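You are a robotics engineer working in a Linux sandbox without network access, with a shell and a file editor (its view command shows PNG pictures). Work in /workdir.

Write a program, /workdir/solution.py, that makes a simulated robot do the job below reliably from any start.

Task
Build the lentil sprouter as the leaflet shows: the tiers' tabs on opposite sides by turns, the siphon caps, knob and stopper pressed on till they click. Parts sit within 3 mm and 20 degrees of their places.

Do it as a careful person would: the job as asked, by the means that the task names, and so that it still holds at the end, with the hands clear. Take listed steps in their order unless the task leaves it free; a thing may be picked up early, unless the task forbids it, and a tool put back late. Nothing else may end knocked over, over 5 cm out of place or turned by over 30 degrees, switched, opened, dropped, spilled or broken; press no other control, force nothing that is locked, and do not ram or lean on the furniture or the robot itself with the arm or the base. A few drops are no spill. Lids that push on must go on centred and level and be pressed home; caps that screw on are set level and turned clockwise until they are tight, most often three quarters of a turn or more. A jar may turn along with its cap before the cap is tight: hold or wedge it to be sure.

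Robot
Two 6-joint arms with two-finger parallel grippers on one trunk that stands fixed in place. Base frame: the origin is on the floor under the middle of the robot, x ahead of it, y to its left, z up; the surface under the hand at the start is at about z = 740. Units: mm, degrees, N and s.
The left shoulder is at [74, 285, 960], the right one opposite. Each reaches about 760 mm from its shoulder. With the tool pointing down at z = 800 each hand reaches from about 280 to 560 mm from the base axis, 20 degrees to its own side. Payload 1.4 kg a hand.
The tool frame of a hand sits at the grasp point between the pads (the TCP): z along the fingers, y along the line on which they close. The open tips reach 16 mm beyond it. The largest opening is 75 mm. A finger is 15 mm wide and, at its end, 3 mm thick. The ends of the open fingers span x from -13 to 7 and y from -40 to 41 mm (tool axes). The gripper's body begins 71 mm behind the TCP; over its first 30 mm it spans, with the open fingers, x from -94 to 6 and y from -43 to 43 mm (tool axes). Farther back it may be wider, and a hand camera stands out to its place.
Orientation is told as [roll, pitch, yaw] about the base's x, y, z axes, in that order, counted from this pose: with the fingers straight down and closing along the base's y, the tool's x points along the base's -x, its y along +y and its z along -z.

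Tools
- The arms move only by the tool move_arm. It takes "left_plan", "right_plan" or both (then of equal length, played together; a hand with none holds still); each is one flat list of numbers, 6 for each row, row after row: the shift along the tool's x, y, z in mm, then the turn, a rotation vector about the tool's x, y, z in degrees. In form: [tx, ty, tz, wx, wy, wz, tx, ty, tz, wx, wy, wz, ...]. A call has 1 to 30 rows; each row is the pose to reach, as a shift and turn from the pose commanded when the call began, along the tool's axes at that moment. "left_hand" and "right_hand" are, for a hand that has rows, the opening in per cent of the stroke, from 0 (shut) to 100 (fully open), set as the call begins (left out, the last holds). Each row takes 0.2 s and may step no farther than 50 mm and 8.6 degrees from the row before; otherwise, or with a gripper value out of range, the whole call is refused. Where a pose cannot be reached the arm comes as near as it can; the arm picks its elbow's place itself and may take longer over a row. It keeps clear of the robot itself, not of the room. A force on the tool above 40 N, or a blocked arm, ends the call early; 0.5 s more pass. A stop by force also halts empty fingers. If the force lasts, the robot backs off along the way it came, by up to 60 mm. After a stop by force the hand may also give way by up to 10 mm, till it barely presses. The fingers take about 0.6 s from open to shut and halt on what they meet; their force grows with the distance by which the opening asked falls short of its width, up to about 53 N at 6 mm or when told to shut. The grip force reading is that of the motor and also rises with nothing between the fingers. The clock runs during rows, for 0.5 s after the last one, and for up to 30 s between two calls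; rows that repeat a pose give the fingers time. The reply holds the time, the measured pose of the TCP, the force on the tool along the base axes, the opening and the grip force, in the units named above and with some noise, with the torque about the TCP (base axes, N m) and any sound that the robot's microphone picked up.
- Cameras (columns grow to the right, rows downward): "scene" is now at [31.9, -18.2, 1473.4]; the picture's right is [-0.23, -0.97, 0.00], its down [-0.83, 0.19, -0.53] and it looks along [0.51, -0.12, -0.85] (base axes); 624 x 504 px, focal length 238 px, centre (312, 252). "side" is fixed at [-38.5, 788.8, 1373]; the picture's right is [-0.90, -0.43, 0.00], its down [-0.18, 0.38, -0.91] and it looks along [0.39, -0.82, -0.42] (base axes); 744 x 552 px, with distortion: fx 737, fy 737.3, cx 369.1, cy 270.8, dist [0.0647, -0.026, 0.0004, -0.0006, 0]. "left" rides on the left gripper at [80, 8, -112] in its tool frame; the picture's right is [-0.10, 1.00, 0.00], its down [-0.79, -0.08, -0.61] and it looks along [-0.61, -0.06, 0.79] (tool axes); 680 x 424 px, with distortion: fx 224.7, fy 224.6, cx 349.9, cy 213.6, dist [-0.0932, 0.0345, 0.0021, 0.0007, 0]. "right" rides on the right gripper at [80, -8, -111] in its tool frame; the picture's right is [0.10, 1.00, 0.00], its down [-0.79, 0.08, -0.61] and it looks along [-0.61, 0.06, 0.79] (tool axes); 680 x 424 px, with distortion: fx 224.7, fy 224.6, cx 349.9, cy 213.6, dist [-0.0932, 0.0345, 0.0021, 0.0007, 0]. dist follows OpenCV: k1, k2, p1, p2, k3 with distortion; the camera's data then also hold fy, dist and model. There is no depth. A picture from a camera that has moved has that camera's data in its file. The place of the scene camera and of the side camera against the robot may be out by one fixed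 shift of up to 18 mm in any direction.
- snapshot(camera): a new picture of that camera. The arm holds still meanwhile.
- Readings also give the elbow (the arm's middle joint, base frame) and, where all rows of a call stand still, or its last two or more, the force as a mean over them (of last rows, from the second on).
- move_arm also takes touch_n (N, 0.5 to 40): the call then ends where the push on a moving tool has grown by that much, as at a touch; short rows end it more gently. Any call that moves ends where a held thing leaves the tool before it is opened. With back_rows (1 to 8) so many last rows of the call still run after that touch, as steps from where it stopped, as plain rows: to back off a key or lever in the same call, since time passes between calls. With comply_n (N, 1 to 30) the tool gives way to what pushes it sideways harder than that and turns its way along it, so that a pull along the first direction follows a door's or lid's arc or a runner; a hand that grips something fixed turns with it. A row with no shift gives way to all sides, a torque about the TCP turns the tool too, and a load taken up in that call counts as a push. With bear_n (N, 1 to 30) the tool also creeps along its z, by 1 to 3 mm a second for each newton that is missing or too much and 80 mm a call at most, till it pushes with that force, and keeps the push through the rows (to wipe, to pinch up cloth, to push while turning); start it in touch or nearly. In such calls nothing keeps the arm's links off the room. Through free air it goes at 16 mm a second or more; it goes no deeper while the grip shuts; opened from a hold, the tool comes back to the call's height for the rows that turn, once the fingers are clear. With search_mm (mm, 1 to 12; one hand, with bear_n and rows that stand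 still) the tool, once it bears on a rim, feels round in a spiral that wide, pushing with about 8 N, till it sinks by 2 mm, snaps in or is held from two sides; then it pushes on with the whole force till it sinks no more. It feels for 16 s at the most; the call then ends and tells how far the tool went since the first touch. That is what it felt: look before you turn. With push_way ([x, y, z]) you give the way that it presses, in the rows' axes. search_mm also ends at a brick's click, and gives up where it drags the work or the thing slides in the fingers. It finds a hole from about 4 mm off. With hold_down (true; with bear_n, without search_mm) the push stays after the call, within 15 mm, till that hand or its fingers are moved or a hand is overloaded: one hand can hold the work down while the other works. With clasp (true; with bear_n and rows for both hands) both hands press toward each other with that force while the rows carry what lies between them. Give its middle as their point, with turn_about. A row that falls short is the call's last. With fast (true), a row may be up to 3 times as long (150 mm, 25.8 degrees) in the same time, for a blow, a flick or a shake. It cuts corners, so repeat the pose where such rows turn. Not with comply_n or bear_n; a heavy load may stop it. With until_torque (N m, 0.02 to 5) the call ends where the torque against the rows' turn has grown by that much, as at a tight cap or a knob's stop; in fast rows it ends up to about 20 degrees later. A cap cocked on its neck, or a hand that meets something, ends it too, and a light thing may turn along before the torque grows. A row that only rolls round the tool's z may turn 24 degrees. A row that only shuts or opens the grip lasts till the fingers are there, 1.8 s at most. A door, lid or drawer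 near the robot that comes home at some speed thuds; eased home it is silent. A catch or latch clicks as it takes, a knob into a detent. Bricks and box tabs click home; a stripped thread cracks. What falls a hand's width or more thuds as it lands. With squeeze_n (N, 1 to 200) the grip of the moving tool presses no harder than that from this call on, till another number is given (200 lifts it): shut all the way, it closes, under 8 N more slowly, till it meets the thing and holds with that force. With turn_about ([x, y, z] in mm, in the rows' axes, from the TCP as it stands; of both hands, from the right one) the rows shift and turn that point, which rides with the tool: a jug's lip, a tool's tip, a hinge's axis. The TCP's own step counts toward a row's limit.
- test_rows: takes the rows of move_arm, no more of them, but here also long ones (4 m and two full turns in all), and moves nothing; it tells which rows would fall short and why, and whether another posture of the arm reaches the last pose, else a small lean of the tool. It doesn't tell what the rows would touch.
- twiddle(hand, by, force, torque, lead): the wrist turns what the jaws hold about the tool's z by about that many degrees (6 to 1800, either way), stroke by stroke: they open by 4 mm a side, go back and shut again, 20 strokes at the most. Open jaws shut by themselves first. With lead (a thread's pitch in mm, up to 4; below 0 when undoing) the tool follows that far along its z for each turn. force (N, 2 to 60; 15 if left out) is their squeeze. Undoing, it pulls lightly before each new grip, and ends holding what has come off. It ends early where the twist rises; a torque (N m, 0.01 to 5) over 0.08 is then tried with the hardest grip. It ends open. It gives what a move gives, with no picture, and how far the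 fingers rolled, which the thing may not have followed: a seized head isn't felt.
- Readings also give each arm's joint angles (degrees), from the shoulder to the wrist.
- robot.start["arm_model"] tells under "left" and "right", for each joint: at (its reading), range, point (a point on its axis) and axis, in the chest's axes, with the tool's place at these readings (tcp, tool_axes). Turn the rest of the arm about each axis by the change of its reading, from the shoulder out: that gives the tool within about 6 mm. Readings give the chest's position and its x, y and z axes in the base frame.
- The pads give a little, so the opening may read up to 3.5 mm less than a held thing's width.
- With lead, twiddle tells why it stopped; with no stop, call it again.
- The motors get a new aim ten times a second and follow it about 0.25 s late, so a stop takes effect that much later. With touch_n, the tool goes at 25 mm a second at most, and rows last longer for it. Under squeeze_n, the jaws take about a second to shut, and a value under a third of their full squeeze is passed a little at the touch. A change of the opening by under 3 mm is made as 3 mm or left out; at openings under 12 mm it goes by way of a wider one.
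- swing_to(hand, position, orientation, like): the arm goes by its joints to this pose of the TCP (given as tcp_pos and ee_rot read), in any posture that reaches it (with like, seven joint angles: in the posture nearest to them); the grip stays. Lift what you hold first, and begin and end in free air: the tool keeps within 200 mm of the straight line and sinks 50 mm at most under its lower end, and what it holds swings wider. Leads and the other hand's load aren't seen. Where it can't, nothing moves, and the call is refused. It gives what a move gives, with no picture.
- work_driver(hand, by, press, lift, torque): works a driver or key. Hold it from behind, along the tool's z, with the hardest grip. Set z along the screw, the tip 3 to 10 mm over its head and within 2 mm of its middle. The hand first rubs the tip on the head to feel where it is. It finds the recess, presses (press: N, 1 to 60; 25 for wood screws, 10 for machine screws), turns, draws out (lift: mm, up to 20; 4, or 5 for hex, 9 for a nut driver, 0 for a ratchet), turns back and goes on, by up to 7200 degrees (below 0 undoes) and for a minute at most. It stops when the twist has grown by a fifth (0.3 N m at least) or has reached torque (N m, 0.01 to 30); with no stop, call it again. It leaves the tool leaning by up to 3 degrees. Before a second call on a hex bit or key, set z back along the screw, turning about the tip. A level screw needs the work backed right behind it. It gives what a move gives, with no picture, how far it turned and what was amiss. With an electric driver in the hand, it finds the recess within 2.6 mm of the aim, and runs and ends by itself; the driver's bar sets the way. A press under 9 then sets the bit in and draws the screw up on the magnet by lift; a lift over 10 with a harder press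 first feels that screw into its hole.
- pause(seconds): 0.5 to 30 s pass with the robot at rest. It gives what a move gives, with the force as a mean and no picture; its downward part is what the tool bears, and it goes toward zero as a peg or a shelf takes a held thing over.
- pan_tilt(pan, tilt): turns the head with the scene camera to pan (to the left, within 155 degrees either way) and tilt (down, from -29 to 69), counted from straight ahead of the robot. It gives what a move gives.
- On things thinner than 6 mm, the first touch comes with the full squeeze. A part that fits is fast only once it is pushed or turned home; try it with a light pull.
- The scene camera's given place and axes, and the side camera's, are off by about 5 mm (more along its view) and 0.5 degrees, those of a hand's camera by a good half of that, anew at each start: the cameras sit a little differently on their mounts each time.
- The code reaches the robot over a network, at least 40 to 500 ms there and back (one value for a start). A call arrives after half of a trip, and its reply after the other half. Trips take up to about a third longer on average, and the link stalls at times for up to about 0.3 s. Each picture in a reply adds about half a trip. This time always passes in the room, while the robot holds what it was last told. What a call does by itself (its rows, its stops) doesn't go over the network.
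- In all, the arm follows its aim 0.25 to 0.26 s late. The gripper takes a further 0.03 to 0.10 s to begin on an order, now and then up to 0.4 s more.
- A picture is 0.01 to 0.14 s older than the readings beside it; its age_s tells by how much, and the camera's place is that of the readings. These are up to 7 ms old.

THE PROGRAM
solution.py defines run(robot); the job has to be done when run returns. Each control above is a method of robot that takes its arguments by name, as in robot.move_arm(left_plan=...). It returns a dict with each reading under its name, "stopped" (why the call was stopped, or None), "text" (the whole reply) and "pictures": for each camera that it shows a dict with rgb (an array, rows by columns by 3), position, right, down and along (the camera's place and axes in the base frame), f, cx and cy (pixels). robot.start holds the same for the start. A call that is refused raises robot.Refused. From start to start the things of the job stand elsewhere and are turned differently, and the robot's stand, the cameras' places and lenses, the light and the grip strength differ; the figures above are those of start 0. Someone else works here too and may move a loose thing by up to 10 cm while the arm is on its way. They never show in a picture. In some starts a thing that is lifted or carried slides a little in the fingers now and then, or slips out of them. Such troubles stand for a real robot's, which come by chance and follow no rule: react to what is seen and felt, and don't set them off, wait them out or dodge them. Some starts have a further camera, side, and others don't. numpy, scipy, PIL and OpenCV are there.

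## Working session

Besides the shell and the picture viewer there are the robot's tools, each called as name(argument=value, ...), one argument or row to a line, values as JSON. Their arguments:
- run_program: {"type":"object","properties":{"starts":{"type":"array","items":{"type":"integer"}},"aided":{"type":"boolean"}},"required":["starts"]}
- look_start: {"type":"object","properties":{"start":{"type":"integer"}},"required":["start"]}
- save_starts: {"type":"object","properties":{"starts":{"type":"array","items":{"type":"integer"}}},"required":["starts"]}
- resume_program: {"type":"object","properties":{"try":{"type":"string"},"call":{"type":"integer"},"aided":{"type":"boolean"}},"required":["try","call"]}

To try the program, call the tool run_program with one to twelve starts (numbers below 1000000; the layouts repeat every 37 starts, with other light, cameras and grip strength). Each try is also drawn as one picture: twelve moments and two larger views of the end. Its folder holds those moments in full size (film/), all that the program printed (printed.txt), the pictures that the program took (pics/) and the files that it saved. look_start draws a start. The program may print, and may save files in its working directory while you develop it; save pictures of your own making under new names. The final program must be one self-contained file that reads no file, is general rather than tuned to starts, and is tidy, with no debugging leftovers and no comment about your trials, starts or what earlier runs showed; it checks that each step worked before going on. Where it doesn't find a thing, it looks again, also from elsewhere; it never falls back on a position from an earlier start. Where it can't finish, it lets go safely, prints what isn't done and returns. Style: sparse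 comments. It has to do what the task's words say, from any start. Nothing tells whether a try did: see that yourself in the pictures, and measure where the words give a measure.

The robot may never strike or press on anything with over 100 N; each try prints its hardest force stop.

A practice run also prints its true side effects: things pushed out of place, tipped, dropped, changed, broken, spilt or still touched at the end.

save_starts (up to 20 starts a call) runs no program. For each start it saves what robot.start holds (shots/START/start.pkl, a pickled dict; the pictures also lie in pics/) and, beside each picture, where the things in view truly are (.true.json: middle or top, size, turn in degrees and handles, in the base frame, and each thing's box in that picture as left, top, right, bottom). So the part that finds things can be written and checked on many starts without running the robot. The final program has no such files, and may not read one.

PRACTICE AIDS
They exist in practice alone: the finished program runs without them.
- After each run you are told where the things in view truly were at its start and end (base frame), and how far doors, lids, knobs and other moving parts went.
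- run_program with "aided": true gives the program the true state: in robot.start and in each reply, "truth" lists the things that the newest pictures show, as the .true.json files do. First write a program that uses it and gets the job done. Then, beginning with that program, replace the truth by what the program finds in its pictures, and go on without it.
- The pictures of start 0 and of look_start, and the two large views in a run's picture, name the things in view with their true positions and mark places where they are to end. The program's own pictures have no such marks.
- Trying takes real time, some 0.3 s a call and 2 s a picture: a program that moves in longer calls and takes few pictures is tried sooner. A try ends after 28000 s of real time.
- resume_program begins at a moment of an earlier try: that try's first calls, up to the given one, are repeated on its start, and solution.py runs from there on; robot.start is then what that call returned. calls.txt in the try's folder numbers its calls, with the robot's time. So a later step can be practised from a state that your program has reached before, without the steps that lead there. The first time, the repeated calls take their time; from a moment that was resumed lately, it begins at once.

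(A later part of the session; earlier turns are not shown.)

run_program(
  starts=[68,69,70,71,72,73,74,75,76,87],
)

```text
start 68: the program ran to its end; ended at 835 s after 472 calls; force stops 0; side effects: none; picture: runs/042_start68/film.png
truly, at the start (base frame, mm): sprouter catch bowl middle [579.0, -189.0, 765.0], turned -89.0 degrees; green sprouting tier middle [611.0, -360.0, 761.0], turned -9.0 degrees; yellow sprouting tier middle [420.0, 13.0, 761.0], turned 72.0 degrees; orange sprouting tier middle [606.0, -17.0, 761.0], turned 11.0 degrees; sprouter lid middle [435.0, -408.0, 752.0], turned -129.0 degrees; siphon cap middle [507.0, -92.0, 749.0], turned 124.0 degrees; siphon cap middle [432.0, -174.0, 751.0], turned -93.0 degrees; siphon cap middle [375.0, -160.0, 749.0], turned -7.0 degrees; wooden lid knob middle [419.0, -259.0, 754.0], turned -42.0 degrees; filler stopper middle [395.0, -204.0, 752.0], turned -118.0 degrees; vent cap middle [378.0, 188.0, 748.0], turned -89.0 degrees; stuffer crosshead middle [472.0, 250.0, 751.0], turned -85.0 degrees; hand wheel middle [568.0, 186.0, 752.0], turned -89.0 degrees; wing nut middle [381.0, 328.0, 750.0], turned -59.0 degrees
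truly, at the end (base frame, mm): sprouter catch bowl middle [579.0, -189.0, 765.0], turned -89.0 degrees; green sprouting tier middle [580.0, -199.0, 805.0], turned -88.0 degrees; yellow sprouting tier middle [579.0, -180.0, 841.0], turned 90.0 degrees; orange sprouting tier middle [580.0, -200.0, 877.0], turned -86.0 degrees; sprouter lid middle [580.0, -190.0, 904.0], turned -88.0 degrees; siphon cap middle [580.0, -213.0, 805.0], turned -138.0 degrees; siphon cap middle [578.0, -166.0, 841.0], turned 29.0 degrees; siphon cap middle [581.0, -214.0, 877.0], turned -18.0 degrees; wooden lid knob middle [580.0, -190.0, 916.0], turned 83.0 degrees; filler stopper middle [582.0, -225.0, 915.0], turned -16.0 degrees; wing nut middle [380.0, 413.0, 750.0], turned -119.0 degrees; wing nut middle [381.0, 328.0, 750.0], turned -59.0 degrees; stuffing nozzle middle [410.0, 514.0, 751.0], turned -89.0 degrees; vent cap middle [378.0, 188.0, 748.0], turned -89.0 degrees
Trouble: the siphon cap slipped out of the fingers.
The sprouter is built.
calls 472 time 834.5 cpu 128

start 69: the program ran to its end; ended at 645 s after 410 calls; force stops 0; side effects: none; picture: runs/042_start69/film.png
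truly, at the start (base frame, mm): sprouter catch bowl middle [508.0, -118.0, 765.0], turned -89.0 degrees; green sprouting tier middle [561.0, -355.0, 761.0], turned 141.0 degrees; yellow sprouting tier middle [366.0, 122.0, 761.0], turned 36.0 degrees; orange sprouting tier middle [535.0, 54.0, 761.0], turned 11.0 degrees; sprouter lid middle [336.0, -306.0, 752.0], turned 62.0 degrees; siphon cap middle [352.0, -18.0, 751.0], turned -94.0 degrees; siphon cap middle [344.0, -83.0, 749.0], turned 107.0 degrees; siphon cap middle [326.0, -155.0, 749.0], turned -139.0 degrees; wooden lid knob middle [285.0, -107.0, 754.0], turned -26.0 degrees; filler stopper middle [277.0, -229.0, 752.0], turned -43.0 degrees; wing nut middle [310.0, 399.0, 750.0], turned -59.0 degrees; wing nut middle [309.0, 484.0, 750.0], turned -119.0 degrees; stuffer crosshead middle [402.0, 320.0, 751.0], turned -85.0 degrees; vent cap middle [307.0, 259.0, 748.0], turned -89.0 degrees; stuffing nozzle middle [339.0, 584.0, 751.0], turned -89.0 degrees; stuffer piston middle [541.0, 352.0, 822.0], turned -149.0 degrees
truly, at the end (base frame, mm): sprouter catch bowl middle [508.0, -118.0, 765.0], turned -89.0 degrees; green sprouting tier middle [509.0, -128.0, 805.0], turned -88.0 degrees; yellow sprouting tier middle [508.0, -109.0, 841.0], turned 93.0 degrees; orange sprouting tier middle [510.0, -129.0, 877.0], turned -80.0 degrees; sprouter lid middle [509.0, -119.0, 904.0], turned -81.0 degrees; siphon cap middle [512.0, -142.0, 877.0], turned -37.0 degrees; siphon cap middle [509.0, -142.0, 805.0], turned 76.0 degrees; siphon cap middle [507.0, -95.0, 841.0], turned -144.0 degrees; wooden lid knob middle [509.0, -119.0, 916.0], turned -27.0 degrees; filler stopper middle [514.0, -154.0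, 915.0], turned 86.0 degrees; wing nut middle [309.0, 484.0, 750.0], turned -119.0 degrees; wing nut middle [310.0, 399.0, 750.0], turned -59.0 degrees; stuffing nozzle middle [339.0, 584.0, 751.0], turned -89.0 degrees; vent cap middle [307.0, 259.0, 748.0], turned -89.0 degrees; stuffer crosshead middle [402.0, 320.0, 751.0], turned -85.0 degrees; stuffer stand middle [500.0, 512.0, 824.0], turned -89.0 degrees
The sprouter is built.
calls 410 time 644.6 cpu 89

start 70: the program ran to its end; ended at 568 s after 372 calls; force stops 0; side effects: none; picture: runs/042_start70/film.png
truly, at the start (base frame, mm): sprouter catch bowl middle [508.0, -189.0, 765.0], turned -89.0 degrees; green sprouting tier middle [543.0, -364.0, 761.0], turned -17.0 degrees; yellow sprouting tier middle [355.0, 49.0, 761.0], turned 38.0 degrees; orange sprouting tier middle [546.0, 47.0, 761.0], turned 41.0 degrees; sprouter lid middle [356.0, -406.0, 752.0], turned 36.0 degrees; siphon cap middle [413.0, -78.0, 751.0], turned -93.0 degrees; siphon cap middle [372.0, -183.0, 751.0], turned -81.0 degrees; siphon cap middle [409.0, -259.0, 749.0], turned -43.0 degrees; wooden lid knob middle [300.0, -160.0, 754.0], turned 127.0 degrees; filler stopper middle [351.0, -252.0, 752.0], turned 117.0 degrees; vent cap middle [307.0, 188.0, 748.0], turned -89.0 degrees; hand wheel middle [497.0, 186.0, 752.0], turned -89.0 degrees; stuffer crosshead middle [402.0, 250.0, 751.0], turned -85.0 degrees; wing nut middle [310.0, 328.0, 750.0], turned -59.0 degrees; stuffer piston middle [541.0, 282.0, 822.0], turned -149.0 degrees
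truly, at the end (base frame, mm): sprouter catch bowl middle [508.0, -189.0, 765.0], turned -89.0 degrees; green sprouting tier middle [509.0, -199.0, 805.0], turned -88.0 degrees; yellow sprouting tier middle [509.0, -180.0, 841.0], turned 94.0 degrees; orange sprouting tier middle [511.0, -200.0, 877.0], turned -84.0 degrees; sprouter lid middle [509.0, -189.0, 904.0], turned -83.0 degrees; siphon cap middle [512.0, -214.0, 877.0], turned -49.0 degrees; siphon cap middle [508.0, -166.0, 841.0], turned -58.0 degrees; siphon cap middle [510.0, -213.0, 805.0], turned 110.0 degrees; wooden lid knob middle [509.0, -189.0, 916.0], turned -114.0 degrees; filler stopper middle [513.0, -223.0, 915.0], turned -109.0 degrees; wing nut middle [309.0, 413.0, 750.0], turned -119.0 degrees; stuffing nozzle middle [339.0, 514.0, 751.0], turned -89.0 degrees; wing nut middle [310.0, 328.0, 750.0], turned -59.0 degrees; piston seal middle [401.0, 640.0, 745.0], turned -89.0 degrees; vent cap middle [307.0, 188.0, 748.0], turned -89.0 degrees; stuffer crosshead middle [402.0, 250.0, 751.0], turned -85.0 degrees
Trouble: the lid has been moved.
The sprouter is built.
calls 372 time 568.1 cpu 75

start 71: the program ran to its end; ended at 823 s after 511 calls; force stops 0; side effects: none; picture: runs/042_start71/film.png
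truly, at the start (base frame, mm): sprouter catch bowl middle [499.0, -109.0, 765.0], turned -80.0 degrees; green sprouting tier middle [540.0, -289.0, 761.0], turned -9.0 degrees; yellow sprouting tier middle [358.0, 132.0, 761.0], turned 57.0 degrees; orange sprouting tier middle [533.0, 66.0, 761.0], turned 11.0 degrees; sprouter lid middle [364.0, -361.0, 752.0], turned 145.0 degrees; siphon cap middle [375.0, -184.0, 749.0], turned 103.0 degrees; siphon cap middle [390.0, -5.0, 749.0], turned -46.0 degrees; siphon cap middle [288.0, -82.0, 749.0], turned -145.0 degrees; wooden lid knob middle [320.0, -10.0, 754.0], turned 119.0 degrees; filler stopper middle [273.0, 9.0, 752.0], turned 122.0 degrees; vent cap middle [307.0, 259.0, 748.0], turned -89.0 degrees; stuffer crosshead middle [401.0, 320.0, 751.0], turned -85.0 degrees; hand wheel middle [497.0, 257.0, 752.0], turned -89.0 degrees; wing nut middle [310.0, 399.0, 750.0], turned -59.0 degrees
truly, at the end (base frame, mm): sprouter catch bowl middle [499.0, -109.0, 765.0], turned -80.0 degrees; green sprouting tier middle [499.0, -118.0, 805.0], turned -94.0 degrees; yellow sprouting tier middle [500.0, -99.0, 841.0], turned 87.0 degrees; orange sprouting tier middle [499.0, -119.0, 877.0], turned -93.0 degrees; sprouter lid middle [501.0, -109.0, 904.0], turned -93.0 degrees; siphon cap middle [498.0, -132.0, 805.0], turned 93.0 degrees; siphon cap middle [501.0, -85.0, 841.0], turned 150.0 degrees; siphon cap middle [499.0, -133.0, 877.0], turned -7.0 degrees; wooden lid knob middle [501.0, -109.0, 916.0], turned -154.0 degrees; filler stopper middle [499.0, -143.0, 915.0], turned 109.0 degrees; wing nut middle [309.0, 484.0, 750.0], turned -119.0 degrees; wing nut middle [310.0, 399.0, 750.0], turned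 -59.0 degrees; stuffing nozzle middle [339.0, 585.0, 751.0], turned -89.0 degrees; vent cap middle [307.0, 259.0, 748.0], turned -89.0 degrees; stuffer crosshead middle [401.0, 320.0, 751.0], turned -85.0 degrees; stuffer stand middle [500.0, 512.0, 824.0], turned -89.0 degrees
Trouble: the siphon cap has been moved.
The sprouter is built.
calls 511 time 823.4 cpu 137

start 72: the program ran to its end; ended at 636 s after 440 calls; force stops 0; side effects: none; picture: runs/042_start72/film.png
truly, at the start (base frame, mm): sprouter catch bowl middle [648.0, -191.0, 765.0], turned -102.0 degrees; green sprouting tier middle [682.0, -360.0, 761.0], turned -9.0 degrees; yellow sprouting tier middle [496.0, 26.0, 761.0], turned 45.0 degrees; orange sprouting tier middle [677.0, -17.0, 761.0], turned 11.0 degrees; sprouter lid middle [499.0, -420.0, 752.0], turned -58.0 degrees; siphon cap middle [561.0, -76.0, 749.0], turned -52.0 degrees; siphon cap middle [500.0, -121.0, 751.0], turned -113.0 degrees; siphon cap middle [537.0, -143.0, 749.0], turned 60.0 degrees; wooden lid knob middle [447.0, -158.0, 754.0], turned 30.0 degrees; filler stopper middle [553.0, -328.0, 752.0], turned -123.0 degrees; vent cap middle [449.0, 188.0, 748.0], turned -89.0 degrees; wing nut middle [452.0, 328.0, 750.0], turned -59.0 degrees; stuffer crosshead middle [543.0, 250.0, 751.0], turned -85.0 degrees; hand wheel middle [639.0, 186.0, 752.0], turned -89.0 degrees
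truly, at the end (base frame, mm): sprouter catch bowl middle [648.0, -191.0, 765.0], turned -102.0 degrees; green sprouting tier middle [648.0, -202.0, 805.0], turned -89.0 degrees; yellow sprouting tier middle [648.0, -183.0, 841.0], turned 89.0 degrees; orange sprouting tier middle [648.0, -203.0, 877.0], turned -88.0 degrees; sprouter lid middle [646.0, -193.0, 904.0], turned -90.0 degrees; siphon cap middle [648.0, -169.0, 841.0], turned -151.0 degrees; siphon cap middle [648.0, -217.0, 877.0], turned -84.0 degrees; siphon cap middle [648.0, -216.0, 805.0], turned -71.0 degrees; wooden lid knob middle [646.0, -193.0, 916.0], turned 140.0 degrees; filler stopper middle [646.0, -228.0, 915.0], turned -34.0 degrees; wing nut middle [450.0, 413.0, 750.0], turned -119.0 degrees; wing nut middle [452.0, 328.0, 750.0], turned -59.0 degrees; stuffing nozzle middle [480.0, 514.0, 751.0], turned -89.0 degrees
The sprouter is built.
calls 440 time 636.4 cpu 86

start 73: the program ran to its end; ended at 735 s after 425 calls; force stops 0; side effects: none; picture: runs/042_start73/film.png
truly, at the start (base frame, mm): sprouter catch bowl middle [538.0, 161.0, 765.0], turned -20.0 degrees; green sprouting tier middle [687.0, 77.0, 761.0], turned 36.0 degrees; yellow sprouting tier middle [279.0, 231.0, 761.0], turned 107.0 degrees; orange sprouting tier middle [444.0, 313.0, 761.0], turned 72.0 degrees; sprouter lid middle [577.0, -61.0, 752.0], turned -20.0 degrees; siphon cap middle [411.0, 170.0, 749.0], turned 8.0 degrees; siphon cap middle [423.0, 50.0, 749.0], turned 73.0 degrees; siphon cap middle [559.0, 38.0, 749.0], turned -68.0 degrees; wooden lid knob middle [366.0, 71.0, 754.0], turned 167.0 degrees; filler stopper middle [497.0, 48.0, 752.0], turned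 112.0 degrees; hand wheel middle [270.0, 433.0, 752.0], turned -44.0 degrees; stuffer crosshead middle [157.0, 410.0, 751.0], turned -40.0 degrees; stuffer piston middle [234.0, 532.0, 822.0], turned -104.0 degrees; leaflet middle [716.0, 354.0, 873.0], turned -44.0 degrees
truly, at the end (base frame, mm): sprouter catch bowl middle [538.0, 161.0, 765.0], turned -19.0 degrees; green sprouting tier middle [546.0, 154.0, 805.0], turned -42.0 degrees; yellow sprouting tier middle [532.0, 167.0, 841.0], turned 136.0 degrees; orange sprouting tier middle [546.0, 154.0, 877.0], turned -45.0 degrees; sprouter lid middle [538.0, 161.0, 904.0], turned -46.0 degrees; siphon cap middle [522.0, 177.0, 841.0], turned -57.0 degrees; siphon cap middle [556.0, 144.0, 877.0], turned 152.0 degrees; siphon cap middle [557.0, 145.0, 805.0], turned -147.0 degrees; wooden lid knob middle [538.0, 161.0, 916.0], turned -94.0 degrees; filler stopper middle [562.0, 136.0, 915.0], turned 127.0 degrees; stuffer crosshead middle [157.0, 410.0, 751.0], turned -40.0 degrees; hand wheel middle [270.0, 433.0, 752.0], turned -44.0 degrees; stuffer piston middle [234.0, 532.0, 822.0], turned -104.0 degrees
The sprouter is built.
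calls 425 time 734.7 cpu 90

start 74: the program ran to its end; ended at 805 s after 490 calls; force stops 0; side effects: none; picture: runs/042_start74/film.png
truly, at the start (base frame, mm): sprouter catch bowl middle [579.0, -189.0, 765.0], turned -89.0 degrees; green sprouting tier middle [611.0, -360.0, 761.0], turned -9.0 degrees; yellow sprouting tier middle [421.0, 60.0, 761.0], turned 37.0 degrees; orange sprouting tier middle [596.0, -20.0, 761.0], turned 43.0 degrees; sprouter lid middle [411.0, -418.0, 752.0], turned 179.0 degrees; siphon cap middle [459.0, -108.0, 749.0], turned -150.0 degrees; siphon cap middle [442.0, -198.0, 751.0], turned -67.0 degrees; siphon cap middle [413.0, -152.0, 749.0], turned 29.0 degrees; wooden lid knob middle [353.0, -78.0, 754.0], turned -6.0 degrees; filler stopper middle [425.0, -259.0, 752.0], turned 23.0 degrees; vent cap middle [378.0, 188.0, 748.0], turned -89.0 degrees; stuffer crosshead middle [472.0, 250.0, 751.0], turned -85.0 degrees; hand wheel middle [568.0, 186.0, 752.0], turned -89.0 degrees; wing nut middle [381.0, 328.0, 750.0], turned -59.0 degrees
truly, at the end (base frame, mm): sprouter catch bowl middle [579.0, -189.0, 765.0], turned -89.0 degrees; green sprouting tier middle [578.0, -199.0, 805.0], turned -89.0 degrees; yellow sprouting tier middle [578.0, -179.0, 841.0], turned 92.0 degrees; orange sprouting tier middle [580.0, -199.0, 877.0], turned -87.0 degrees; sprouter lid middle [579.0, -190.0, 904.0], turned -88.0 degrees; siphon cap middle [578.0, -213.0, 805.0], turned -160.0 degrees; siphon cap middle [581.0, -213.0, 877.0], turned -16.0 degrees; siphon cap middle [578.0, -165.0, 841.0], turned -108.0 degrees; wooden lid knob middle [579.0, -190.0, 916.0], turned 97.0 degrees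; filler stopper middle [580.0, -224.0, 915.0], turned 125.0 degrees; wing nut middle [380.0, 413.0, 750.0], turned -119.0 degrees; wing nut middle [381.0, 328.0, 750.0], turned -59.0 degrees; stuffing nozzle middle [410.0, 514.0, 751.0], turned -89.0 degrees; vent cap middle [378.0, 188.0, 748.0], turned -89.0 degrees
Trouble: the siphon cap has been moved.
The sprouter is built.
calls 490 time 804.6 cpu 124

start 75: the program ran to its end; ended at 725 s after 438 calls; force stops 0; side effects: none; picture: runs/042_start75/film.png
truly, at the start (base frame, mm): sprouter catch bowl middle [543.0, 176.0, 765.0], turned -44.0 degrees; green sprouting tier middle [687.0, 77.0, 761.0], turned 36.0 degrees; yellow sprouting tier middle [266.0, 249.0, 761.0], turned -96.0 degrees; orange sprouting tier middle [433.0, 318.0, 761.0], turned 51.0 degrees; sprouter lid middle [577.0, -106.0, 752.0], turned 67.0 degrees; siphon cap middle [400.0, 149.0, 749.0], turned 26.0 degrees; siphon cap middle [564.0, 37.0, 751.0], turned -45.0 degrees; siphon cap middle [424.0, 82.0, 749.0], turned 67.0 degrees; wooden lid knob middle [437.0, -30.0, 754.0], turned -25.0 degrees; filler stopper middle [377.0, 46.0, 752.0], turned 62.0 degrees; hand wheel middle [270.0, 433.0, 752.0], turned -44.0 degrees; stuffer crosshead middle [157.0, 410.0, 751.0], turned -40.0 degrees; stuffer piston middle [234.0, 532.0, 822.0], turned -104.0 degrees
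truly, at the end (base frame, mm): sprouter catch bowl middle [543.0, 175.0, 765.0], turned -44.0 degrees; green sprouting tier middle [551.0, 169.0, 805.0], turned -42.0 degrees; yellow sprouting tier middle [536.0, 181.0, 841.0], turned 139.0 degrees; orange sprouting tier middle [552.0, 167.0, 877.0], turned -42.0 degrees; sprouter lid middle [544.0, 174.0, 904.0], turned -40.0 degrees; siphon cap middle [561.0, 159.0, 805.0], turned -82.0 degrees; siphon cap middle [562.0, 158.0, 877.0], turned -47.0 degrees; siphon cap middle [525.0, 190.0, 841.0], turned -92.0 degrees; wooden lid knob middle [544.0, 174.0, 916.0], turned 73.0 degrees; filler stopper middle [571.0, 151.0, 915.0], turned 163.0 degrees; hand wheel middle [270.0, 433.0, 752.0], turned -44.0 degrees; stuffer crosshead middle [157.0, 410.0, 751.0], turned -40.0 degrees; stuffer piston middle [234.0, 532.0, 822.0], turned -104.0 degrees
The sprouter is built.
calls 438 time 725.2 cpu 86

start 76: the program ran to its end; ended at 883 s after 559 calls; force stops 0; side effects: none; picture: runs/042_start76/film.png
truly, at the start (base frame, mm): sprouter catch bowl middle [649.0, -189.0, 765.0], turned -89.0 degrees; green sprouting tier middle [682.0, -360.0, 761.0], turned -9.0 degrees; yellow sprouting tier middle [497.0, 58.0, 761.0], turned 58.0 degrees; orange sprouting tier middle [675.0, -11.0, 761.0], turned 6.0 degrees; sprouter lid middle [507.0, -381.0, 752.0], turned -69.0 degrees; siphon cap middle [463.0, -172.0, 749.0], turned -164.0 degrees; siphon cap middle [582.0, -272.0, 751.0], turned -109.0 degrees; siphon cap middle [453.0, -244.0, 749.0], turned -149.0 degrees; wooden lid knob middle [400.0, -151.0, 754.0], turned -168.0 degrees; filler stopper middle [428.0, -279.0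, 752.0], turned 11.0 degrees; vent cap middle [449.0, 188.0, 748.0], turned -89.0 degrees; stuffer crosshead middle [543.0, 250.0, 751.0], turned -85.0 degrees; wing nut middle [452.0, 328.0, 750.0], turned -59.0 degrees
truly, at the end (base frame, mm): sprouter catch bowl middle [578.0, -167.0, 765.0], turned -89.0 degrees; green sprouting tier middle [579.0, -177.0, 805.0], turned -87.0 degrees; yellow sprouting tier middle [577.0, -157.0, 841.0], turned 94.0 degrees; orange sprouting tier middle [580.0, -176.0, 877.0], turned -83.0 degrees; sprouter lid middle [578.0, -166.0, 904.0], turned -85.0 degrees; siphon cap middle [580.0, -191.0, 805.0], turned -165.0 degrees; siphon cap middle [576.0, -143.0, 841.0], turned -46.0 degrees; siphon cap middle [581.0, -190.0, 877.0], turned 148.0 degrees; wooden lid knob middle [578.0, -166.0, 916.0], turned -53.0 degrees; filler stopper middle [581.0, -201.0, 915.0], turned 134.0 degrees; wing nut middle [451.0, 413.0, 750.0], turned -119.0 degrees; wing nut middle [452.0, 328.0, 750.0], turned -59.0 degrees; stuffing nozzle middle [480.0, 514.0, 751.0], turned -89.0 degrees
Trouble: the siphon cap slipped out of the fingers.
The sprouter is built.
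calls 559 time 882.8 cpu 135

start 87: the program ran to its end; ended at 605 s after 413 calls; force stops 0; side effects: none; picture: runs/042_start87/film.png
truly, at the start (base frame, mm): sprouter catch bowl middle [543.0, 176.0, 765.0], turned -44.0 degrees; green sprouting tier middle [687.0, 77.0, 761.0], turned 36.0 degrees; yellow sprouting tier middle [278.0, 247.0, 761.0], turned 115.0 degrees; orange sprouting tier middle [439.0, 300.0, 761.0], turned 87.0 degrees; sprouter lid middle [578.0, -61.0, 752.0], turned -24.0 degrees; siphon cap middle [395.0, 142.0, 749.0], turned 33.0 degrees; siphon cap middle [487.0, 74.0, 751.0], turned -39.0 degrees; siphon cap middle [567.0, 48.0, 749.0], turned -147.0 degrees; wooden lid knob middle [387.0, 10.0, 754.0], turned -121.0 degrees; filler stopper middle [341.0, 97.0, 752.0], turned 21.0 degrees; hand wheel middle [270.0, 433.0, 752.0], turned -44.0 degrees; stuffer crosshead middle [157.0, 410.0, 751.0], turned -40.0 degrees; stuffer piston middle [234.0, 532.0, 822.0], turned -104.0 degrees
truly, at the end (base frame, mm): sprouter catch bowl middle [543.0, 175.0, 765.0], turned -44.0 degrees; green sprouting tier middle [550.0, 169.0, 805.0], turned -43.0 degrees; yellow sprouting tier middle [536.0, 184.0, 841.0], turned 135.0 degrees; orange sprouting tier middle [551.0, 170.0, 877.0], turned -45.0 degrees; sprouter lid middle [543.0, 177.0, 904.0], turned -45.0 degrees; siphon cap middle [526.0, 194.0, 841.0], turned -43.0 degrees; siphon cap middle [561.0, 160.0, 877.0], turned -14.0 degrees; siphon cap middle [560.0, 160.0, 805.0], turned 164.0 degrees; wooden lid knob middle [543.0, 177.0, 916.0], turned 4.0 degrees; filler stopper middle [568.0, 152.0, 915.0], turned 136.0 degrees; hand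 wheel middle [270.0, 433.0, 752.0], turned -44.0 degrees; stuffer crosshead middle [157.0, 410.0, 751.0], turned -40.0 degrees; stuffer piston middle [234.0, 532.0, 822.0], turned -104.0 degrees
The sprouter is built.
calls 413 time 604.9 cpu 88
```

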